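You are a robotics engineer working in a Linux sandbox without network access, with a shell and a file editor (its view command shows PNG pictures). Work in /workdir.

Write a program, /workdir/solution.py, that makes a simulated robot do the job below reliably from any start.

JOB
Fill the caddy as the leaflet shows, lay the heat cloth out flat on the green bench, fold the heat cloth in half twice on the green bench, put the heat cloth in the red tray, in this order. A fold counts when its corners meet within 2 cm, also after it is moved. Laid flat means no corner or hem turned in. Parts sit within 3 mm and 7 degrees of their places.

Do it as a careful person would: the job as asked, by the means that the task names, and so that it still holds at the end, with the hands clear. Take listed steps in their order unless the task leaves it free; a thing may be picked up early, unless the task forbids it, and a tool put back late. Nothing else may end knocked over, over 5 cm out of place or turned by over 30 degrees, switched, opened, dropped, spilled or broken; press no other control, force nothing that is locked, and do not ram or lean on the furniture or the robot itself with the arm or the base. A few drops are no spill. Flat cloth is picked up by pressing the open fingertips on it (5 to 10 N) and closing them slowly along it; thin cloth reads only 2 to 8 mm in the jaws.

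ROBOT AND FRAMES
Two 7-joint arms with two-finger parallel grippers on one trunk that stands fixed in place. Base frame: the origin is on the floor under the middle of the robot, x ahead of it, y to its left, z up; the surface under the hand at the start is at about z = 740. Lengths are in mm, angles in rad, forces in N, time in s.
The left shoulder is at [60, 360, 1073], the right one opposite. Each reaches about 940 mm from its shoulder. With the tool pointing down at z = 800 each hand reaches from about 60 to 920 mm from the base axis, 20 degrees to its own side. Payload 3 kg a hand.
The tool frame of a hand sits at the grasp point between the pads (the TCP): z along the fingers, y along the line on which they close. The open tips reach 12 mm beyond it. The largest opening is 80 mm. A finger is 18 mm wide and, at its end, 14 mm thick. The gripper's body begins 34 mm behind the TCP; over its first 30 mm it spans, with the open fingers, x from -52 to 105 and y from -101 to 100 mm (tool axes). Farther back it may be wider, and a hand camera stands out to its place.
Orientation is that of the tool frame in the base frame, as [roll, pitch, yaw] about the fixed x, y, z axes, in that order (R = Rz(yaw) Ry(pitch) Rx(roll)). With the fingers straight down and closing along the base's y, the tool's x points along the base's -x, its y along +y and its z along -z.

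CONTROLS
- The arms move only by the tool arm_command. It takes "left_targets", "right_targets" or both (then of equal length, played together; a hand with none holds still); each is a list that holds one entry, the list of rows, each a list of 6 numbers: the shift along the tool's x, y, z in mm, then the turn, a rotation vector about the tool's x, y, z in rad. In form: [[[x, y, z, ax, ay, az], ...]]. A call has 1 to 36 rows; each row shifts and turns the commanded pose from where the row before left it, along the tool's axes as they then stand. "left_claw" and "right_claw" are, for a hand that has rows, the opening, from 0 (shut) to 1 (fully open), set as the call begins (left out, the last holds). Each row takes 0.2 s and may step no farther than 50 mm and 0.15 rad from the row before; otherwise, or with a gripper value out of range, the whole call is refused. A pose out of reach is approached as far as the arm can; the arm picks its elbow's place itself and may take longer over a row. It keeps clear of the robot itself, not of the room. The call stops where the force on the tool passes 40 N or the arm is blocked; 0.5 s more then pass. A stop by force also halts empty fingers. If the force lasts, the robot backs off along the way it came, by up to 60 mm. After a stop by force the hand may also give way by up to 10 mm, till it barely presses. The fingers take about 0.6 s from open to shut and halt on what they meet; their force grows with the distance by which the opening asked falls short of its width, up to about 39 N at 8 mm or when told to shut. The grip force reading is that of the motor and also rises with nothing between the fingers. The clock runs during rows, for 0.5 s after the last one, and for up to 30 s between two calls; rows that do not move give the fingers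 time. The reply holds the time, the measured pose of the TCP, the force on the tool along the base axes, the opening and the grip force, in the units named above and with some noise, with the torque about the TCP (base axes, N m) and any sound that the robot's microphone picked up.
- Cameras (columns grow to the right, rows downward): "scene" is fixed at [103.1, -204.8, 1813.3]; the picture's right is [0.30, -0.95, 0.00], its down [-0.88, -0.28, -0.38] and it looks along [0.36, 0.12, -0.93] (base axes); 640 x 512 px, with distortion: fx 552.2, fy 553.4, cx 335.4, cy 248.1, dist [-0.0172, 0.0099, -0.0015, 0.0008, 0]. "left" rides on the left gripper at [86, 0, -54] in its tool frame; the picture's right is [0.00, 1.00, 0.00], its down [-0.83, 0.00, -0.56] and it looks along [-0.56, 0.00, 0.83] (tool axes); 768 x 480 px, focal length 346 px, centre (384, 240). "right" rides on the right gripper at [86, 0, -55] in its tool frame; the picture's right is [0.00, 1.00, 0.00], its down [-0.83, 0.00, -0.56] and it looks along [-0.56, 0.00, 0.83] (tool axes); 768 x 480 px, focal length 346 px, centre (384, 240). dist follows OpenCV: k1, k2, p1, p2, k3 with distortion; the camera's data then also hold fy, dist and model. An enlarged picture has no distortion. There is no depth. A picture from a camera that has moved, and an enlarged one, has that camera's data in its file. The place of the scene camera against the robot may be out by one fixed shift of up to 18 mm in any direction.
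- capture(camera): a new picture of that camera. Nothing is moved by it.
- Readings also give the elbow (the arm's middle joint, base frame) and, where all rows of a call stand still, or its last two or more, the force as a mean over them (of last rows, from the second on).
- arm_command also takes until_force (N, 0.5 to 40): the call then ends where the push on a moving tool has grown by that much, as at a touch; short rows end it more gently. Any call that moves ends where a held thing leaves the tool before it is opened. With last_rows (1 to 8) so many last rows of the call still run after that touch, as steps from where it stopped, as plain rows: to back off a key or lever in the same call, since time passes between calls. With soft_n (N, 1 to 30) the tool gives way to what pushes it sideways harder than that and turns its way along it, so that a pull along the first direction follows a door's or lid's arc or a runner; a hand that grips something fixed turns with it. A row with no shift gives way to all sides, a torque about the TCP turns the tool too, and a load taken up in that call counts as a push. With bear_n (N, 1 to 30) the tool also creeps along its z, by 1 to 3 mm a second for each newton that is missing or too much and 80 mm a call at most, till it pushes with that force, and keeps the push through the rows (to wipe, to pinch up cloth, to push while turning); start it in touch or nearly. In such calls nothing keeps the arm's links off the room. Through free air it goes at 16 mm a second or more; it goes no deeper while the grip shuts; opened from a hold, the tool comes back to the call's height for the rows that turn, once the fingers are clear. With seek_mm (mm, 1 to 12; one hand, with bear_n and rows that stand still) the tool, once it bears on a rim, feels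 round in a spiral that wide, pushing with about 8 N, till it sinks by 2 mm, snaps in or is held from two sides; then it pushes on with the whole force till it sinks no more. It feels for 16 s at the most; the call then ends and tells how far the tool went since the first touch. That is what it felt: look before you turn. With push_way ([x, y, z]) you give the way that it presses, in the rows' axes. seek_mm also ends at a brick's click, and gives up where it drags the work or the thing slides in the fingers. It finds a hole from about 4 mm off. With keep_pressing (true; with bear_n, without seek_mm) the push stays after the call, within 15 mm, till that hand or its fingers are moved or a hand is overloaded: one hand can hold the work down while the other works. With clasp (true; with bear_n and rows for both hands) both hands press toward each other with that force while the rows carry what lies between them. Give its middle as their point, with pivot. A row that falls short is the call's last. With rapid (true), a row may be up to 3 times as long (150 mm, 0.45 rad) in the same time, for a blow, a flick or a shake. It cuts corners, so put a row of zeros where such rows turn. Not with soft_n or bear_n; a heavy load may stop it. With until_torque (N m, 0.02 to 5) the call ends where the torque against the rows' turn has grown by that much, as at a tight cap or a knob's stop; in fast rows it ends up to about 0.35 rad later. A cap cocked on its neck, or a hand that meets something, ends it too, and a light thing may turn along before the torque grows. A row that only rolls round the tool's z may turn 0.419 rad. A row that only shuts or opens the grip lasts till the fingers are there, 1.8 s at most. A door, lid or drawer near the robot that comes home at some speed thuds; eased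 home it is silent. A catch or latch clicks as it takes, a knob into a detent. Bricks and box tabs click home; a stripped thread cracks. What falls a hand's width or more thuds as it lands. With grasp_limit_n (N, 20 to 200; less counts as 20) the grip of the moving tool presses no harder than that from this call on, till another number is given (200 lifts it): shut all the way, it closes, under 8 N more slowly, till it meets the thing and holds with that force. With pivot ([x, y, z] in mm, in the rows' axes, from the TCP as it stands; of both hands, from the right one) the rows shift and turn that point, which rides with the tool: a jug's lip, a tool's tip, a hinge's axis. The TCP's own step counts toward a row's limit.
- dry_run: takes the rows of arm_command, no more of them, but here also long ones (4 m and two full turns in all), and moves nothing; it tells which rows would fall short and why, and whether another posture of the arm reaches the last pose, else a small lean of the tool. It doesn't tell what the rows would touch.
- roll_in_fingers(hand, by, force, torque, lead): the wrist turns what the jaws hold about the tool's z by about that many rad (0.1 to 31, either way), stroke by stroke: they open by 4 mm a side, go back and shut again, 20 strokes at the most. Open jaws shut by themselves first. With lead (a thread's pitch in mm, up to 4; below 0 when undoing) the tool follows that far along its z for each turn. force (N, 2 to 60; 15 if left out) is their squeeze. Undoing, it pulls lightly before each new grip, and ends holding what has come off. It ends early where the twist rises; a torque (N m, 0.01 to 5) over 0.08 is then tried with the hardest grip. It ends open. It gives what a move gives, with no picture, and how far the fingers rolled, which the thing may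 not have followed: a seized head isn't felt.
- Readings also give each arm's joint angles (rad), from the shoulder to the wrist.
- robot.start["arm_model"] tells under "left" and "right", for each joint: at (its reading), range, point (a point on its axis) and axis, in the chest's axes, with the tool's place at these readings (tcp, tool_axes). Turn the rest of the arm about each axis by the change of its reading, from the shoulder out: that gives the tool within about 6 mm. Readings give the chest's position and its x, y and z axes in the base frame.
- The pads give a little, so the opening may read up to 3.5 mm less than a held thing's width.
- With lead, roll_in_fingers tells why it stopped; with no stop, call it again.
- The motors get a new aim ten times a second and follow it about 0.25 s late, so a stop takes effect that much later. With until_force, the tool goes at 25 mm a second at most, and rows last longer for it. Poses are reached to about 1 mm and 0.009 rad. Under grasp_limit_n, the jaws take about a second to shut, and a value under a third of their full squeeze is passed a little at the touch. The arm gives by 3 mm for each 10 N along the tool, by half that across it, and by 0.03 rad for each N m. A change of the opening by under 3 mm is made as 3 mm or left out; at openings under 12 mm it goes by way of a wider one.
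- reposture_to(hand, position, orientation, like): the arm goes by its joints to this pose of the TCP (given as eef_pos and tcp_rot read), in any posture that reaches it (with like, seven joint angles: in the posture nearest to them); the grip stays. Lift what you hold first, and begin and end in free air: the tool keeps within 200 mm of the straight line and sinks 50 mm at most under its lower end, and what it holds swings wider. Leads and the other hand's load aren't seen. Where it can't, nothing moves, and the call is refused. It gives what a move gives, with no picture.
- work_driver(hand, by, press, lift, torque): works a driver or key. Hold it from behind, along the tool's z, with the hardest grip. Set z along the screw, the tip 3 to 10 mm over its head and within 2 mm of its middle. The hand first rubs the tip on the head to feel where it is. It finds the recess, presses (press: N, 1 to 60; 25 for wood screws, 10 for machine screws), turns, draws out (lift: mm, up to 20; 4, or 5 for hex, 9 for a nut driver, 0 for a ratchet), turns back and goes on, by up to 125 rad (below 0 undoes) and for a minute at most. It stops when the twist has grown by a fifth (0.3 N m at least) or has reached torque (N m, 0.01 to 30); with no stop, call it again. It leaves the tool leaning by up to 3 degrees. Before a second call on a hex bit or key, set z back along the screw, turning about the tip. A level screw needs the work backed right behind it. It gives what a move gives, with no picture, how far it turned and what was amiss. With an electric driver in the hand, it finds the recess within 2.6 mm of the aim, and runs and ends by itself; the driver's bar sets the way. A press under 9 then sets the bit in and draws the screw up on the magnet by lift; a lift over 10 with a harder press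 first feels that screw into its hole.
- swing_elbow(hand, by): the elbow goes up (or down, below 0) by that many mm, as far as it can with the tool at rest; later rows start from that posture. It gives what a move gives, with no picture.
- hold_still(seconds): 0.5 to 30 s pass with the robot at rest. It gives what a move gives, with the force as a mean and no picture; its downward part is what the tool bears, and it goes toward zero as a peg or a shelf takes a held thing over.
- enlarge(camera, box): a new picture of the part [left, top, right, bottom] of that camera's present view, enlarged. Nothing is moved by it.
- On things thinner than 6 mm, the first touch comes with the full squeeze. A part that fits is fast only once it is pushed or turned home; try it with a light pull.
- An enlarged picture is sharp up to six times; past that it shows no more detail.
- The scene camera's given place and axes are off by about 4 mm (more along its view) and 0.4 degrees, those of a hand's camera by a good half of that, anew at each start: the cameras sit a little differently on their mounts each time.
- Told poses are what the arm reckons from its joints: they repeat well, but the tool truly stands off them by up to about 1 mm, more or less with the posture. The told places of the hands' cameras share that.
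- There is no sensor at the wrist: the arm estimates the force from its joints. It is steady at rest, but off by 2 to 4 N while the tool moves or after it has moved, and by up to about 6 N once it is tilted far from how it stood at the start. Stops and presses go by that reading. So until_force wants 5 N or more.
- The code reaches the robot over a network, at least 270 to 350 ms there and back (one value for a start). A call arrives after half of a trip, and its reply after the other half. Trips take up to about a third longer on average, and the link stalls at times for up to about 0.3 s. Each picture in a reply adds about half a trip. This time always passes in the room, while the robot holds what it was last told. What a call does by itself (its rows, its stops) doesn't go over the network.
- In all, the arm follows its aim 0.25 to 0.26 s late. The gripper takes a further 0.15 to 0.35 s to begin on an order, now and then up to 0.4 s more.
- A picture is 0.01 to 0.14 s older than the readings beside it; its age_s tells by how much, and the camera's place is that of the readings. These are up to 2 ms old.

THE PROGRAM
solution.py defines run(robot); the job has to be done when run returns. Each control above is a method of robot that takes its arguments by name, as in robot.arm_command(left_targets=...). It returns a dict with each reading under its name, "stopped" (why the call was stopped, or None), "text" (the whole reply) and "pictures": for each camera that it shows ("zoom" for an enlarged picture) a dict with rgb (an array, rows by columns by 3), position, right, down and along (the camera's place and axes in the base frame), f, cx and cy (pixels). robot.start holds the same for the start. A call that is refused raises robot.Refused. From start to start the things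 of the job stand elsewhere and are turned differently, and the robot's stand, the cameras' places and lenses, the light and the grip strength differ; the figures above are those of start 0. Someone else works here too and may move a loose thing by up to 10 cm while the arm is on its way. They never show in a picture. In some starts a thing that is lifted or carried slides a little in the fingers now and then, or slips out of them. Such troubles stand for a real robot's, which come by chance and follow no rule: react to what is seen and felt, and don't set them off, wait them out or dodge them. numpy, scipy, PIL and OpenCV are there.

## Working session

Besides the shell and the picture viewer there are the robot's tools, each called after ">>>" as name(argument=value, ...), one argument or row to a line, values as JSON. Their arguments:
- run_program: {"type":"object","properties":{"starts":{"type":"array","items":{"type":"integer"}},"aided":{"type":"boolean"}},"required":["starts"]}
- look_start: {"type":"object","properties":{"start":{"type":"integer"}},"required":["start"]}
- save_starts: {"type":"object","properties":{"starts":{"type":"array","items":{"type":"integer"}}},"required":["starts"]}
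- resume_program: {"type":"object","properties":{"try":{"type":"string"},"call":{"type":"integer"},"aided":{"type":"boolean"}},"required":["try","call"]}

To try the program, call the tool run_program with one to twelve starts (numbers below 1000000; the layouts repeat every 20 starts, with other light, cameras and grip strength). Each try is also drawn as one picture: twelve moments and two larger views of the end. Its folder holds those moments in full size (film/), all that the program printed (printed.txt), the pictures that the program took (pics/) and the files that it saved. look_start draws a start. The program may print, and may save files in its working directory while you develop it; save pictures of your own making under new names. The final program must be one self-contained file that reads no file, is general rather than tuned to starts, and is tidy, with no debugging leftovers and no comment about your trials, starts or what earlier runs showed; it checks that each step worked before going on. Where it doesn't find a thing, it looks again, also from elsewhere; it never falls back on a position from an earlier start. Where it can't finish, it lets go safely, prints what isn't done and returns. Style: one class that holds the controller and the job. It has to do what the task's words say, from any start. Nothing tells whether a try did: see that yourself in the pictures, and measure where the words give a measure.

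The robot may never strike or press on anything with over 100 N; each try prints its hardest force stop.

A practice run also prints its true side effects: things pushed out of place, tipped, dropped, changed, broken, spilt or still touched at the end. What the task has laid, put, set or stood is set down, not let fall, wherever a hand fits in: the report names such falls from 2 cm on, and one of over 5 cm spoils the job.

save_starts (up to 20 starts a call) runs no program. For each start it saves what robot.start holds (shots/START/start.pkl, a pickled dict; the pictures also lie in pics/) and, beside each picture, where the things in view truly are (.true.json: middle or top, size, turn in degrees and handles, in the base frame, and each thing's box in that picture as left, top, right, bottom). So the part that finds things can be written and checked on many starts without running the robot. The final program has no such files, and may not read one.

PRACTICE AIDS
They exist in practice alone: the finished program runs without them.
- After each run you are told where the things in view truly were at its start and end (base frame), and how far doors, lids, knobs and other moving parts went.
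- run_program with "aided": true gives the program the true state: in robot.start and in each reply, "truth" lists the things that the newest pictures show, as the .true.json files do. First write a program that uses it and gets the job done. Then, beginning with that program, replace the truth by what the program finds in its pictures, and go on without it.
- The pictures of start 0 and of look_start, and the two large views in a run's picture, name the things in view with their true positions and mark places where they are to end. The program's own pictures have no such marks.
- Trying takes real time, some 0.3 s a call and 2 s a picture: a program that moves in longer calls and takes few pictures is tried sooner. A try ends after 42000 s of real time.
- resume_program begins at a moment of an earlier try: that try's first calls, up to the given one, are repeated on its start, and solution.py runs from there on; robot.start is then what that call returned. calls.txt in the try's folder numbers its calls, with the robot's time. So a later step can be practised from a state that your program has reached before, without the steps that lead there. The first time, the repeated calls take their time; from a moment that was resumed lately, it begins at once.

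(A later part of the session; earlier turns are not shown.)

```bash
cd /workdir && cat src/35_cloth_plans.py src/30_cloth_vision.py
```

```text
# ---------------------------------------------------------------- planning for the cloth
# A pinch has a place, an opening, and the direction along which it raises a ridge of cloth.

FINGERTIP = np.array([0.0, 0.0, 12.0])
HANG = 1120.0   # height from which the cloth hangs free
INSET = 15.0    # how far from a side of the cloth the fingers take it


def tip_pinch(cloth, tip, toward):
    """The pinch for a tip of the outline. A flat or blunt one is taken by its hem, others from both sides."""
    side = 1 if tip.hems[0] @ unit(toward - tip.place) > tip.hems[1] @ unit(toward - tip.place) else -1
    hem = tip.hems[side < 0]
    inward = across(hem) * side
    flat = max(tip.height, height_near(cloth, tip.place + hem * INSET + inward * 41, 9)) < 6
    if flat and 70 < tip.angle < 115 and tip.bend < 4:
        return Record(place=tip.place + hem * INSET + inward * 16, along=bearing(hem), opening=36, roll=2.0 * side, kind='corner')
    if tip.angle > 118:
        along = across(tip.inward) * np.sign(across(tip.inward) @ (toward - tip.place))
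        return Record(place=tip.place + tip.inward * 18, along=bearing(along), opening=44,
                      roll=3.0 * np.sign(across(along) @ tip.inward), kind='blunt')
    middle = tip.place + tip.inward * np.interp(tip.angle, (45, 118), (26, 16))
    offsets = np.arange(-34.0, 35)
    covered = offsets[value_at(cloth, cloth.mask, middle + across(tip.inward) * offsets[:, None]) > 0.5]
    low, high = covered.min(initial=0), covered.max(initial=0)
    return Record(place=middle + across(tip.inward) * (low + high) / 2, along=bearing(tip.inward),
                  opening=np.clip(high - low + 18, 36, 76), roll=0.0, kind='straddle')


def hand_points(pose):
    """Points on the bulky parts of a hand."""
    body = [(x, y, -z) for x in (-27, 27) for y in range(-100, 101, 25) for z in (35, 100)]
    rest = [(x, 0, -z) for x in (-52, 106) for z in (48, 100)] + [(*point, -180) for point in ring(58, 12)[0]]
    return pose[:3] + orientation(pose).apply(body + rest)


def bench_poses(hand, place, yaw, roll, opening, points):
    """The poses with the fingertips on the bench that are in reach and clear, best first, with their costs."""
    poses = np.array([
        pose_with(FINGERTIP, at(place, BENCH + np.abs(np.sin(np.radians([pitch, roll]))) @ (9, opening / 2 + 12)),
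                  tool_pose(place, 0, yaw, pitch, roll)) for pitch in (0, -8, 8, -16, 16, -24, 24, 32)])
    poses = poses[np.maximum(strain(hand, poses), strain(hand, raised(poses, 900))) < 0]
    rooms = clearance(poses, opening, points[norm(points[:, :2] - place) < 300], closing=True) if len(poses) else []
    return sorted(((pose, 0.25 * abs(pose[4]) + 0.7 * max(15 - room, 0))
                   for pose, room in zip(poses, rooms) if room > 5), key=lambda each: each[1])


def bench_pose(*arguments):
    """The best of these poses, or None, with its cost."""
    return next(iter(bench_poses(*arguments)), (None, np.inf))


def air_pose(hand, place, height, yaw):
    """A pose in the air, leaning no more than the arm's reach needs."""
    leans = sorted(product(range(-40, 41, 10), repeat=2), key=lambda lean: np.hypot(*lean))
    poses = np.array([tool_pose(place, height, yaw, *lean) for lean in leans])
    return poses[np.maximum(strain(hand, poses), 0).argmin()]


def facing(station):
    """The poses of hands that face each other at a station: (x, y, height, direction, distance)."""
    x, y, height, angle, span = station
    return {hand: air_pose(hand, (x, y) - heading(angle + yaw) * span / 2, height, angle + yaw)
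            for hand, yaw in OUTWARD.items()}


def pinch_plans(pinches, points, apart=20):
    """Ways to make one or two pinches, best first: the pose of each hand, its pinch, and a cost."""
    plans = []
    for hands in (['left', 'right'], ['right', 'left']):
        held = dict(zip(hands, pinches))
        options = []
        for hand, pinch in held.items():
            other = held.get(OTHER[hand])
            line = bearing(other.place - pinch.place) if other else pinch.along
            natural = OUTWARD[hand] + wrap(line - OUTWARD[hand]) + wrap(pinch.along - line)
            options.append([
                [(pose, cost + 0.08 * abs(turn) * bool(other) + 4 * (wrap(line - OUTWARD[hand] + 20) / 90) ** 2)
                 for pose, cost in bench_poses(hand, pinch.place, natural + turn, pinch.roll * (-1 if turn else 1),
                                               pinch.opening, points)] for turn in (0, -180, 180)])
        for leans in product(*options):
            for choice in sorted(product(*leans), key=lambda choice: sum(cost for _, cost in choice)):
                poses, costs = zip(*choice)
                if len(poses) == 1 or clearance(poses[0], 80, hand_points(poses[1]))[0] > apart:
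                    plans.append(Record(poses=dict(zip(hands, poses)), pinches=held, cost=sum(costs)))
                    break
    return sorted(plans, key=lambda plan: plan.cost)


def pair_worth(cloth, first, second):
    """How likely two tips are to be the two ends of one hem."""
    span = second.place - first.place
    one_sided = abs(np.sign((cloth.cells[cloth.mask] - first.place) @ across(span)).mean())
    return (first.likeness + second.likeness + 0.5 * one_sided
            + np.interp(norm(span), (140, 290, 340, 360), (0, 0.6, 0.6, -0.4)))


def spreading_plans(cloth, tips, points):
    """Ways to take the cloth by two tips, or else by one, best first."""
    pairs = sorted(((pair_worth(cloth, *pair), pair) for pair in combinations(tips, 2)
                    if norm(pair[0].place - pair[1].place) > 140), key=lambda each: -each[0])
    plans = []
    for worth, (first, second) in pairs[:8]:
        for plan in pinch_plans([tip_pinch(cloth, first, second.place), tip_pinch(cloth, second, first.place)], points)[:3]:
            plan.cost -= 50 * worth
            plans.append(plan)
    for tip in tips:
        for plan in pinch_plans([tip_pinch(cloth, tip, cloth.centre)], points)[:2]:
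            plan.cost -= 50 * tip.likeness
            plans.append(plan)
    return sorted(plans, key=lambda plan: plan.cost)


def stroke_plans(cloth, flaw, points):
    """Ways to stroke outward over a flaw, best first; if it can, the other hand pins the cloth meanwhile."""
    start, end = flaw.place - flaw.way * (flaw.depth + 26), flaw.place + flaw.way * (flaw.depth + 14)
    inside = cloth.cells[grown(cloth.mask, -20)]
    plans = []
    for distance in (170, 220, None):
        spots = [end] + ([inside[norm(inside - start + flaw.way * distance).argmin()]] if distance else [])
        tips = [Record(place=spot, along=bearing(flaw.way * side), opening=0, roll=0.0, kind='stroke')
                for spot, side in zip(spots, (-1, 1))]
        for plan in pinch_plans(tips, points)[:3]:
            plan.hand, *others = plan.poses
            plan.stroke = np.r_[end - start, 0, 0, 0, 0]
            plan.poses[plan.hand] = plan.poses[plan.hand] - plan.stroke + (0, 0, 4.4, 0, 0, 0)
            plan.cost += 0 if distance else 100
            if all(clearance(plan.poses[plan.hand], 0, hand_points(plan.poses[other]))[0] > 20 for other in others):
                plans.append(plan)
    return sorted(plans, key=lambda plan: plan.cost)


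def fold_plans(cloth, crease, points):
    """Ways to pinch both ends of the line along which the cloth is to be folded, best first.

    A cloth with a crease, which lies in the given direction, is folded across it; the first pinch
    is then the one at the crease.
    """
    corners = fit_quadrangle(cloth.outline)
    middles = (corners + np.roll(corners, -1, 0)) / 2
    if crease is None:
        lines, inset, opening = [middles[::2], middles[1::2]], INSET, 40
    else:
        index = (middles @ heading(crease)).argmax()
        lines, inset, opening = [middles[[index, index - 2]]], INSET + 4, 34
    plans = []
    for ends, apart in product(lines, (4, 24)):
        plans += pinch_plans([Record(place=end + unit(other - end) * inset, along=bearing(other - end), kind='fold',
                                     opening=opening, roll=0.0) for end, other in (ends, ends[::-1])], points, apart)
    return sorted(plans, key=lambda plan: plan.cost)


def folding_paths(plan, place, thickness):
    """Each hand's way to lift the cloth, lay it at a pose, and press the new crease forward and flat.

    The way down is shallow at first, so that the hems trail, and then drags the layers no more.
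    """
    stations = [(-240, 196), (-240, 171), (-82, 110), (-38, 60), (-7, 20), (0, 7),
                (2, 26), (4, 18), (11, 13), (16, 8), (19, thickness)]
    left, right = plan.poses['left'], plan.poses['right']
    middle, turn = (left + right)[:2] / 2, wrap(place[2] + 90 - bearing(left - right))
    return {hand: np.array([pose + (0, 0, 196, 0, 0, 0)] + [
        np.r_[placed((65 + ahead, 0), place) + turned(pose[:2] - middle, turn), pose[2:] + (rise, turn, 0, 0)]
        for ahead, rise in stations]) for hand, pose in plan.poses.items()}


def resting_places(room_at, width, wish):
    """Poses at which a cloth of half length and that width can be laid, those near a wished one first."""
    centres = grid((310, -330), (800, 200), 20).reshape(-1, 2)
    area = np.vstack([ring(1.0, 40, square=True)[0], (0, 0)]) * (CLOTH / 4 + 20, width / 2) - (20, 0)
    found = []
    for angle in wish[2] + np.arange(-30, 31, 15):
        room = room_at(centres[:, None] + turned(area, angle)).min(1)
        costs = (0.1 * norm(centres - wish[:2]) + 0.3 * abs(angle - wish[2])
                 + np.interp(room, (-200, 15, 35, 70), (700, 40, 8, 0)))
        found += [(cost, np.append(centre, angle)) for cost, centre in zip(costs, centres)]
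    return [pose for _, pose in sorted(found, key=lambda each: each[0])[:150]]


def work_square(room_at, points):
    """The pose at which the spread cloth has most room while both hands reach its corners, and that room."""
    centres = grid((330, -330), (800, 200), 10).reshape(-1, 2)
    area = np.vstack([ring(1.0, 56, square=True)[0], grid((-1, -1), (1.1, 1.1), 0.4).reshape(-1, 2)]) * CLOTH / 2
    spots = {hand: np.array([(-1, y), (1, y)]) * (CLOTH / 2 - INSET) for hand, y in (('left', 1), ('right', -1))}
    found = []
    for angle in range(-30, 31, 5):
        room = room_at(centres[:, None] + turned(area, angle)).min(1)
        cost = 0.2 * abs(angle) + np.interp(room, (-200, 15, 35, 70), (700, 25, 5, 0))
        for hand, corners in spots.items():
            level = norm(centres[:, None] + turned(corners, angle) - SHOULDERS[hand][:2])
            cost += 0.15 * np.maximum(level.max(1) - 680, 0) + 0.15 * np.maximum(350 - level.min(1), 0)
        found += [(cost[index], np.append(centres[index], angle), room[index]) for index in np.argsort(cost)[:40]]

    def full_cost(candidate):
        cost, pose, _ = candidate
        return cost + sum(min(bench_pose(hand, place, OUTWARD[hand] + pose[2], 0, 40, points)[1], 40)
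                          for hand, corners in spots.items() for place in placed(corners, pose))

    return min(sorted(found, key=lambda candidate: candidate[0])[:200], key=full_cost)[1:]


# ---------------------------------------------------------------- seeing the cloth

CLOTH = 330.0
CLOTH_TOP = BENCH + 1.5


def height_map(views, cells):
    """The height of the surface over each cell, from where the grain of the views agrees best."""
    def smooth(image, width):
        return cv2.GaussianBlur(image, (0, 0), width)

    grains = []
    for view in views:
        grey = np.log(view.rgb.mean(-1) + 10)
        grain = smooth(grey, 0.8) - smooth(grey, 3.0)
        grains.append(np.dstack([grain / np.sqrt(smooth(grain ** 2, 3.0) + 1e-5), view.free]))
    levels = np.r_[np.arange(-3, 15, 1.0), np.arange(15, 70, 2.0)]
    agreement = []
    for level in levels:
        seen = [sample(view, grain, at(cells, BENCH + level)) for view, grain in zip(views, grains)]
        pairs = [(one[..., 1] * other[..., 1], one[..., 0] * other[..., 0]) for one, other in combinations(seen, 2)]
        agreement.append(smooth(sum(free * match for free, match in pairs), 3.0)
                         / np.maximum(smooth(sum(free for free, _ in pairs), 3.0), 0.5))
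    return np.float32(levels[np.argmax(agreement, 0)]), np.max(agreement, 0)


def mounting_shift(views, cells):
    """How far a camera is out sideways, from two views that it took at one place, half a turn apart."""
    points, step = at(cells, CLOTH_TOP), cells[1, 0, 0] - cells[0, 0, 0]
    first, second = (cv2.GaussianBlur(blend([view], 'bench', points)[0], (0, 0), 2) for view in views)
    free = grown(blend(views, 'bench', points)[1] > 1.99, -12)
    with suppress(cv2.error):
        warp = cv2.findTransformECC(first, second, np.eye(2, 3, dtype=np.float32), cv2.MOTION_TRANSLATION,
                                    (3, 50, 1e-5), np.uint8(free), 5)[1]
        return np.clip(warp[::-1, 2] * step @ views[0].axes[:2, :2] / 2, -9, 9)
    return np.zeros(2)


def outline_of(mask, cells, spacing=2.0):
    """The border of a mask as evenly spaced points, counterclockwise."""
    border = max(cv2.findContours(np.uint8(mask), cv2.RETR_EXTERNAL, cv2.CHAIN_APPROX_NONE)[0], key=len)[:, 0]
    points = cells[border[:, 1], border[:, 0]]
    points = sum(np.roll(points, shift, 0) * weight for shift, weight in ((-1, 0.25), (0, 0.5), (1, 0.25)))
    if cv2.contourArea(np.float32(points), oriented=True) < 0:
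        points = points[::-1]
    lengths = np.r_[0, np.cumsum(norm(np.diff(points, axis=0)))]
    return np.column_stack([np.interp(np.arange(0, lengths[-1], spacing), lengths, axis) for axis in points.T])


def find_cloth(views, cells, allowed):
    """The cloth as the views show it: its mask, heights, outline and share of its full area. Or None."""
    step = cells[1, 0, 0] - cells[0, 0, 0]
    colour, _ = blend(views, 'cloth', at(cells, CLOTH_TOP))
    mask = largest(opened(binary_fill_holes((colour > 0.6) & allowed), 2 / step))
    if mask.sum() * step ** 2 < 0.05 * CLOTH ** 2:
        return None
    heights = cv2.medianBlur(height_map(views, cells)[0], 5)
    return Record(cells=cells, mask=mask, heights=heights, outline=outline_of(mask, cells),
                  centre=cells[mask].mean(0), share=mask.sum() * step ** 2 / CLOTH ** 2)


def value_at(cloth, values, points):
    """The values of a map of the cloth's cells at points."""
    indices = (points - cloth.cells[0, 0]) / (cloth.cells[1, 0, 0] - cloth.cells[0, 0, 0])
    return map_coordinates(np.float32(values), np.moveaxis(indices, -1, 0), order=1)


def height_near(cloth, place, radius, percentile=70):
    near = cloth.mask & (norm(cloth.cells - place) < radius)
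    return float(np.percentile(cloth.heights[near], percentile)) if near.any() else 0.0


def meeting(first, second):
    """Where two lines meet, each given by a point and a direction."""
    normal = across(second[1])
    slope = first[1] @ normal
    return first[0] + first[1] * ((second[0] - first[0]) @ normal) / (slope if abs(slope) > 1e-6 else 1e-6)


def find_tips(cloth):
    """The tips of the cloth's outline, each with its two hems and how much it looks like a true corner."""
    outline = cloth.outline
    back, ahead = (np.roll(outline, shift, 0) - outline for shift in (11, -11))
    angles = (bearing(back.T) - bearing(ahead.T)) % 360
    tips = []
    for index in np.flatnonzero((angles == minimum_filter1d(angles, 21, mode='wrap')) & (angles < 150)):
        arms = [outline[(index + way * np.arange(4, 19)) % len(outline)] for way in (1, -1)]
        lines = [(arm.mean(0), unit(arm[-5:].mean(0) - arm[:5].mean(0))) for arm in arms]
        bend = max(np.ptp((arm - point) @ across(way)) for arm, (point, way) in zip(arms, lines))
        blunt = norm(meeting(*lines) - outline[index])
        inward = heading(bearing(ahead[index]) + angles[index] / 2)
        height = height_near(cloth, outline[index] + inward * 14, 14)
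        likeness = (np.interp(angles[index], (30, 75, 103, 125, 150), (0.7, 1, 1, 0.4, 0.2))
                    * np.interp(height, (4, 10, 25), (1, 0.6, 0.35)) * np.interp(bend, (2, 8), (1, 0.6))
                    * np.interp(blunt, (3, 9), (1, 0.6)))
        tips.append(Record(place=meeting(*lines) if blunt < 4 else outline[index], hems=[way for _, way in lines],
                           inward=inward, angle=angles[index], height=height, bend=bend, blunt=blunt,
                           likeness=likeness))
    return tips


def fit_quadrangle(outline):
    """The corners, counterclockwise, of the four-sided shape that an outline follows."""
    corners = cv2.boxPoints(cv2.minAreaRect(np.float32(outline))).astype(float)
    if cv2.contourArea(np.float32(corners), oriented=True) < 0:
        corners = corners[::-1]
    for reach in (25, 8, 4):
        lines = []
        for start, end in zip(corners, np.roll(corners, -1, 0)):
            way, length = unit(end - start), norm(end - start)
            along, inside = (outline - start) @ way, (outline - start) @ across(way)
            near = (along > 20) & (along < length - 20) & (np.abs(inside) < reach)
            slope, offset = np.polyfit(along[near], inside[near], 1) if near.sum() > 20 else (0, 0)
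            lines.append((start + across(way) * offset, unit(way + across(way) * slope)))
        corners = np.array([meeting(lines[index - 1], lines[index]) for index in range(4)])
    return corners


def find_flaws(cloth):
    """Where the cloth falls short of a full square or stands up, likeliest first.

    Each flaw has its place on the outline, the way out from there, and how far the cloth is missing.
    Of two opposite hems, the one that is turned in is the thicker.
    """
    outline, tree = cloth.outline, KDTree(cloth.outline)
    corners = fit_quadrangle(outline)
    sides = np.roll(corners, -1, 0) - corners
    lacks = np.maximum(CLOTH + 3 - norm(sides), 0)
    shares = np.linspace(0.15, 0.85, 15)[:, None]
    flaws = []
    for index, (corner, side) in enumerate(zip(corners, sides)):
        hem = corner + side * shares - across(unit(side)) * np.interp(shares, (0, 1), lacks[[index - 1, index - 3]])
        for points, limit in ((corner[None], 8), (hem, 13)):
            depths, nearest = tree.query(points)
            raised_by = [height_near(cloth, place, 14) - 9 for place in outline[nearest]]
            depths = np.maximum(depths * (value_at(cloth, cloth.mask, points) < 0.5), raised_by)
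            if depths.max() > limit:
                weights = np.cumsum(depths ** 3)
                middle = np.searchsorted(weights, weights[-1] / 2)
                place = outline[nearest[middle]]
                way = unit(points[middle] - place + 10 * unit(points.mean(0) - corners.mean(0)))
                flaws.append(Record(place=place, way=way, depth=depths[middle],
                                    height=height_near(cloth, place - way * 8, 20)))
    flaws = [flaw for flaw in flaws if flaw.height > 4.5 or not any(
        flaw.way @ other.way < -0.95 and other.height >= flaw.height + 2 for other in flaws)]
    return sorted(flaws, key=lambda flaw: -flaw.depth * min(flaw.height + 1, 8))
```

```bash
cd /workdir && cat src/40_control.py src/20_hand.py
```

```text
class Unfinished(Exception):
    """A step of the job could not be done."""


class Job:
    """The controller of both arms, and the job that it does with them."""

    def __init__(self, robot):
        self.robot = robot
        self.readings = robot.hold_still(seconds=0.5)
        self.cameras = {hand: self.camera_on(hand) for hand in SHOULDERS}
        self.parking = {'left': tool_pose((400, 330), 1080, -40), 'right': tool_pose((400, -350), 1080, 20)}
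        self.bench = self.leaflet = self.tray = self.caddy = self.covered = self.square = None
        self.loose = []    # parts that stand on the bench
        self.seated = []   # parts that stand in the caddy

    # ------------------------------------------------------------ moving

    def pose(self, hand):
        """The tool's pose, with its yaw counted on through the turns that the wrist has made."""
        turn = Rotation.from_euler('xyz', self.readings[hand + '_tcp_rot']) * DOWN.inv()
        pose = np.r_[self.readings[hand + '_eef_pos'], turn.as_euler('ZYX', degrees=True)]
        twist = np.degrees(self.readings[hand + '_joint angles'][6]) * (1 if hand == 'left' else -1)
        rough = bearing(wrist_offset(hand, pose)) + twist
        pose[3] = rough + wrap(pose[3] - rough)
        return pose

    def width(self, hand):
        return self.readings[hand + '_gripper_width']

    def force(self, hand):
        return np.array(self.readings[hand + '_wrist_force'])

    def steps(self, paths, step):
        """The hands' common way through their paths, as poses by row and hand. All end together."""
        ways = [np.vstack([self.pose(hand), path]) for hand, path in paths.items()]
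        corners = np.stack([np.pad(way, ((max(map(len, ways)) - len(way), 0), (0, 0)), 'edge') for way in ways], 1)
        poses = [corners[0]]
        for start, end in zip(corners, corners[1:]):
            turn = (orientation(start).inv() * orientation(start + (end - start) / 100)).magnitude() * 100
            count = max(norm(end[:, :3] - start[:, :3]).max() / step, turn.max() / 0.14, 0.5)
            poses.extend(np.linspace(start, end, int(np.ceil(count)) + 1)[1:])
        return np.array(poses)

    def move(self, paths, step=48.0, opening=None, rest=0, **options):
        """Lead each hand through its pose or list of poses. False if stopped or left short."""
        poses = self.steps(paths, step)
        poses = np.concatenate([poses] + [poses[-1:]] * rest)
        for first in range(0, len(poses) - 1, 36):
            command = dict(options)
            for index, hand in enumerate(paths):
                command[hand + '_targets'] = [rows_between(poses[first:first + 37, index])]
                if opening is not None:
                    command[hand + '_claw'] = (opening[hand] if isinstance(opening, dict) else opening) / 80
            self.readings = self.robot.arm_command(**command)
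            goals = poses[first:first + 37][-1]
            missed = max(norm(self.pose(hand)[:3] - goal[:3]) for hand, goal in zip(paths, goals))
            if self.readings['stopped'] or missed > 12:
                return False
        return True

    def grip(self, hands, opening, rows=1, **options):
        """Set the opening of hands that stand still, or with None keep it."""
        for hand in hands:
            options[hand + '_targets'] = [[[0.0] * 6] * rows]
            if opening is not None:
                options[hand + '_claw'] = opening / 80
        self.readings = self.robot.arm_command(**options)

    def can_follow(self, paths):
        """Whether the arms can go along these paths from where they are."""
        poses = self.steps(paths, 48.0)
        poses = poses[np.unique(np.linspace(0, len(poses) - 1, 37).astype(int))]
        rows = {hand + '_targets': [rows_between(poses[:, index])] for index, hand in enumerate(paths)}
        try:
            return 'every row is in reach' in self.robot.dry_run(**rows)['text']
        except self.robot.Refused:
            return False

    def way(self, hand, start, goal, height):
        """Poses that lead up to a height at least, across within reach, and down to a goal."""
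        def slow_climb(pose, top):  # among the things on the bench the rows are short
            return [raised(pose, level) for level in np.arange(pose[2] + 22, min(top - 10, 930), 22)]

        ends = raised([start, goal], 0)
        ends[:, 2] = np.maximum([start[2], goal[2]], height)
        count = 2 + int(max(norm(ends[1, :3] - ends[0, :3]) / 44, np.abs(ends[1, 3:] - ends[0, 3:]).sum() / 7.8))
        level = within_reach(hand, np.linspace(*ends, count))
        if self.leaflet is not None and height < LEAFLET_TOP + 40:
            if clearance(level, 60, leaflet_points(self.leaflet)).min() < 15:
                return self.way(hand, start, goal, height + 30)
        return np.vstack(slow_climb(start, ends[0, 2]) + [level] + slow_climb(goal, ends[1, 2])[::-1] + [goal])

    def travel(self, hand, goal, height, opening=None):
        """Go to a pose over the top of things, and come to rest there."""
        return self.move({hand: self.way(hand, self.pose(hand), goal, height)}, opening=opening, rest=1)

    def reach(self, hand, goal, height, opening=None):
        """Travel with an empty hand; where the arm jams, give it its usual posture and try again."""
        if not self.travel(hand, goal, height, opening):
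            self.reset_posture(hand)
            if not self.travel(hand, goal, height, opening):
                raise Unfinished(f'the {hand} hand cannot get to {np.round(goal[:3])}')

    def reset_posture(self, hand):
        self.move({hand: within_reach(hand, raised([self.pose(hand)], max(self.pose(hand)[2], 1090)))})
        home = tool_pose(SHOULDERS[hand] + (400, 0, 0), 1120)
        with suppress(self.robot.Refused):
            self.readings = self.robot.reposture_to(
                hand=hand, position=home[:3].tolist(), orientation=orientation(home).as_euler('xyz').tolist(),
                like=[0.1, 0.0, 0.1, 2.2, 0.0, 1.0, 0.2])

    # ------------------------------------------------------------ looking

    def tool(self, hand):
        return self.pose(hand)[:3], orientation(self.pose(hand))

    def camera_on(self, hand):
        """How a hand's camera sits on its tool."""
        view = make_view(self.robot.capture(camera=hand)['pictures'][hand], self.tool(hand), self.width(hand))
        tcp, turn = self.tool(hand)
        return Record(offset=turn.inv().apply(view.position - tcp), axes=turn.inv().as_matrix() @ view.axes,
                      focal=view.focal, centre=view.centre, size=np.array(view.rgb.shape[1::-1]),
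                      error=np.zeros(6), cast=None)

    def look(self, hand, target=None, half=0.0):
        """A view of a hand's camera: all of it, or enlarged to a half width around a target."""
        camera, (tcp, turn) = self.cameras[hand], self.tool(hand)
        if target is None:
            picture = self.robot.capture(camera=hand)['pictures'][hand]
        else:
            local = (turn.inv().apply(target - tcp) - camera.offset) @ camera.axes
            size = np.minimum(camera.size * half * camera.focal / local[2] / camera.size[1], camera.size / 2)
            middle = np.clip(camera.centre + camera.focal * local[:2] / local[2], size, camera.size - size)
            frame = np.r_[middle - size, middle + size].round().astype(int).tolist()
            picture = self.robot.enlarge(camera=hand, box=frame)['pictures']['zoom']
        view = make_view(picture, (tcp, turn), self.width(hand))
        view.cast = camera.cast
        mount(view, camera.error)
        return view

    def look_from(self, place, height, pitch=34.0, yaw=0.0, target=None, half=0.0, hand='left'):
        """A view with a hand's camera at a place; a pitch of 34 makes it look straight down."""
        self.park(OTHER[hand])
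        pose = pose_with(self.cameras[hand].offset, at(place, height), tool_pose(place, 0, yaw, pitch))
        self.reach(hand, within_reach(hand, pose[None])[0], min(pose[2], 1060), opening=80)
        return self.look(hand, target, half)

    def park(self, hand):
        """Take a hand out of the way; first straight away from the other one, if that is near."""
        pose, away = self.pose(hand), self.pose(hand)[:3] - self.pose(OTHER[hand])[:3]
        if norm(pose[:3] - self.parking[hand][:3]) > 20:
            if norm(away) < 230:
                aside = pose + np.r_[unit(away[:2]) * 100, 0, 0.4 * (OUTWARD[hand] - pose[3]), 0, 0]
                self.travel(hand, raised(aside, max(pose[2], 930)), 930)
            self.reach(hand, self.parking[hand], 1000, opening=80)

    def things(self, but=None):
        """Points on each thing that rises high above the bench."""
        return ([caddy_points(self.caddy), leaflet_points(self.leaflet)]
                + [part_points(part.name, part.pose) for part in self.loose if part is not but]
                + [part_points(part.name, self.hole_pose(part.hole), HOLE_FLOOR) for part in self.seated])

    def obstacles(self, but=None):
        return np.vstack(self.things(but) + [tray_points(self.tray)])


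# ---------------------------------------------------------------- the hand and its ways
# A tool pose is (x, y, z, yaw, pitch, roll). With all angles zero the fingers point down, close
# along y, and the camera is on the robot's side. Pitch leans the wrist away from the camera.

DOWN = Rotation.from_euler('y', 180, degrees=True)
SHOULDERS = {'left': np.array([60.0, 360.0, 1073.0]), 'right': np.array([60.0, -360.0, 1073.0])}
OTHER = {'left': 'right', 'right': 'left'}
WRIST_REACH = (292.0, 768.0)
OUTWARD = {'left': -90.0, 'right': 90.0}  # yaws at which the hands face each other, cameras outward
LEAFLET_TOP = BENCH + 265
CARRY = HOLE_FLOOR + TUBE.height + 28  # height at which the foot of a part clears all others


def orientation(poses):
    return Rotation.from_euler('ZYX', np.asarray(poses, float)[..., 3:], degrees=True) * DOWN


def tool_pose(place, height, yaw=0.0, pitch=0.0, roll=0.0):
    return np.array([place[0], place[1], height, yaw, pitch, roll], float)


def raised(poses, height):
    poses = np.array(poses, float)
    poses[..., 2] = height
    return poses


def pose_with(point, place, pose):
    """The pose, shifted so that a point of the tool's frame comes to a place."""
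    return np.r_[place - orientation(pose).apply(point), pose[3:]]


def rows_between(poses):
    """The rows of a command that leads through the poses."""
    turns = orientation(poses)
    back = turns[:-1].inv()
    return np.hstack([back.apply(np.diff(poses[:, :3], axis=0)), (back * turns[1:]).as_rotvec()]).tolist()


def wrist_offset(hand, poses):
    """From the shoulder to the wrist."""
    return poses[..., :3] - 210 * orientation(poses).apply(UP) - SHOULDERS[hand]


def strain(hand, poses):
    """How far poses go beyond the arm's easy range, in mm of reach or degrees of twist."""
    offset = wrist_offset(hand, poses)
    twist = (poses[..., 3] - bearing(offset.T)) * (1 if hand == 'left' else -1)
    return np.max([WRIST_REACH[0] - norm(offset), norm(offset) - WRIST_REACH[1], -200 - twist, twist - 110], 0)


def within_reach(hand, poses):
    """The poses, shifted toward or away from the shoulder as far as the arm needs it."""
    offset = wrist_offset(hand, poses)
    low, high = (np.sqrt(np.maximum(limit ** 2 - offset[:, 2] ** 2, 0)) for limit in WRIST_REACH)
    level = norm(offset[:, :2])
    poses = poses.copy()
    poses[:, :2] += unit(offset[:, :2]) * (np.clip(level, low, high) - level)[:, None]
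    return poses


def clearance(poses, opening, points, closing=False):
    """For each pose, how near the hand comes to any of the points; negative where it covers one."""
    half, inner = opening / 2, -1e3 if closing else opening / 2
    boxes = np.array([  # spans along the tool's x, sideways from its middle, and behind the TCP
        (-9, 9, inner, half + 14, -12, 6), (-9, 9, inner, half + 17, 6, 12), (-9, 9, inner, half + 21, 12, 17),
        (-10, 10, inner, half + 26, 17, 35), (-21, 21, -1e3, 101, 34, 100), (-27, 27, -1e3, 101, 55, 100),
        (-52, 0, -1e3, 17, 44, 100), (0, 80, -1e3, 17, 69, 100), (75, 106, -1e3, 16, 49, 100),
        (-58, 58, -1e3, 58, 100, 280)], np.float32)
    poses = np.atleast_2d(poses)
    nearest = np.full(len(poses), 60.0)
    for index, (pose, axes) in enumerate(zip(poses, orientation(poses).as_matrix())):
        local = ((points - pose[:3]) @ axes * (1, 1, -1)).astype(np.float32)
        local[:, 1] = np.abs(local[:, 1])
        local = local[(np.abs(local[:, :2]).max(1) < 150) & (local[:, 2] > -50), None]
        if len(local):
            outside = np.maximum(boxes[:, ::2] - local, local - boxes[:, 1::2])
            nearest[index] = (norm(np.maximum(outside, 0)) + np.minimum(outside.max(-1), 0)).min()
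    return nearest


def part_points(name, pose, foot=BENCH):
    """Points on the surface of an upright part."""
    part = PARTS[name]
    rim = placed(ring(part.radius, 16, part.square)[0], pose)
    top = part.height if name in TUBE_COLOURS else part.band[1]
    layers = [at(rim, foot + height) for height in np.arange(top, 20, -9)]
    return np.vstack(layers + [at([pose] * 3, foot + np.linspace(top, part.height, 3))])


def caddy_points(pose):
    return at(placed(grid((-85, -55), (86, 56), 10).reshape(-1, 2), pose), CADDY_TOP)


def leaflet_points(pose):
    points = grid((0, -216), (193, 217), 12).reshape(-1, 2)
    heights = np.interp(points[:, 0], (0, 136, 160, 193), (BENCH + 15, LEAFLET_TOP, LEAFLET_TOP, BENCH + 15))
    return at(placed(points, pose), heights)


def tray_points(pose):
    return at(placed(ring(115, 80, square=True)[0], pose), BENCH + 30)


def grip_options(name, pose, height, pitch, shift, opening, points):
    """The tool poses within reach that hold a standing part, with the room that each leaves."""
    yaws = pose[2] + np.arange(-450, 451, 90 if PARTS[name].square else 5)
    poses = np.column_stack([at(pose[:2] + heading(yaws) * shift, height), yaws, 0 * yaws + pitch, 0 * yaws])
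    strains = np.maximum(strain('left', poses), strain('left', poses + (0, 0, 70, 0, 0, 0)))
    poses, strains = poses[strains < 0], strains[strains < 0]
    room = clearance(poses, opening, points[norm(points[:, :2] - pose[:2]) < 230]) if len(poses) else strains
    return poses, room, 0.02 * np.maximum(strains + 30, 0)


def plan_transfers(name, start, goal, floor, points):
    """Ways to take a part from one pose to another, best first.

    The hand keeps its lean, so that the part stays upright. A deep grip holds best; where neighbours
    leave no room for it, it is higher or off centre, or ends a little above the floor of the hole.
    """
    part = PARTS[name]
    shifts, drops = ((0, -4, 4), (0, 6, 12, 16) if floor > BENCH else (0,)) if part.square else ((0,), (0,))
    plans = []
    for grip, pitch, shift, drop in product(part.grips, range(-30, 31, 10), shifts, drops):
        base = 0.15 * (grip - part.grips[0]) + max(0.04 * pitch, -0.08 * pitch) + 0.2 * abs(shift) + 0.13 * drop
        if len(plans) >= 8 and base > sorted(plan.cost for plan in plans)[7]:
            continue
        picks, pick_room, pick_cost = grip_options(name, start, BENCH + grip, pitch, shift,
                                                   2 * part.radius + 14, points)
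        places, room, cost = grip_options(name, goal, floor + drop + grip, pitch, shift, 2 * part.radius + 3, points)
        pick_cost = pick_cost + 0.06 * np.maximum(12 - pick_room, 0) ** 2 + 1e3 * (pick_room < 2)
        cost = cost + 0.25 * np.maximum(3 - room, 0) ** 2 + 1e3 * (room < -4)
        costs = base + pick_cost[:, None] + cost + 0.003 * np.abs(picks[:, 3:4] - places[:, 3])
        if costs.size and costs.min() < 1e3:
            pick, place = np.unravel_index(costs.argmin(), costs.shape)
            plans.append(Record(pick=picks[pick], place=places[place], shift=shift, drop=drop, cost=costs.min(),
                                room=(pick_room[pick], room[place]), carry=CARRY + grip))
    return sorted(plans, key=lambda plan: plan.cost)[:8]


def plan_rightings(name, pose, points):
    """Ways to grip a part that lies, best first, each with the pitch at which the hand sets it down.

    A hand that leans far enough can stand the part up. Otherwise it only takes it to a better place.
    """
    part = PARTS[name]
    middle, plans = part.band[1] / 2, []
    for turn, pitch, share in product(range(-540, 541, 180), (-27, -14, 0, 15, 30, 48), (0.45, 0.6, 0.75)):
        place = placed((2 * middle * share - middle, 0), pose)
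        pick = tool_pose(place, BENCH + 17 - 2 * (pitch == 0), pose[2] + turn, pitch)
        upright = pitch == (-27 if turn % 360 else 48)
        room = clearance(pick, 2 * part.radius + 16, points)[0] if strain('left', pick) < 0 else -1
        if room > 2:
            foot = at(placed((-middle, 0), pose), BENCH + part.radius) if upright else at(place, BENCH)
            plans.append(Record(pick=pick, foot=foot, upright=upright,
                                pitch=pitch + upright * (90 if turn % 360 else -90),
                                cost=abs(share - 0.6) * 10 - min(room, 12) - 8 * upright))
    return sorted(plans, key=lambda plan: plan.cost)[:8]
```

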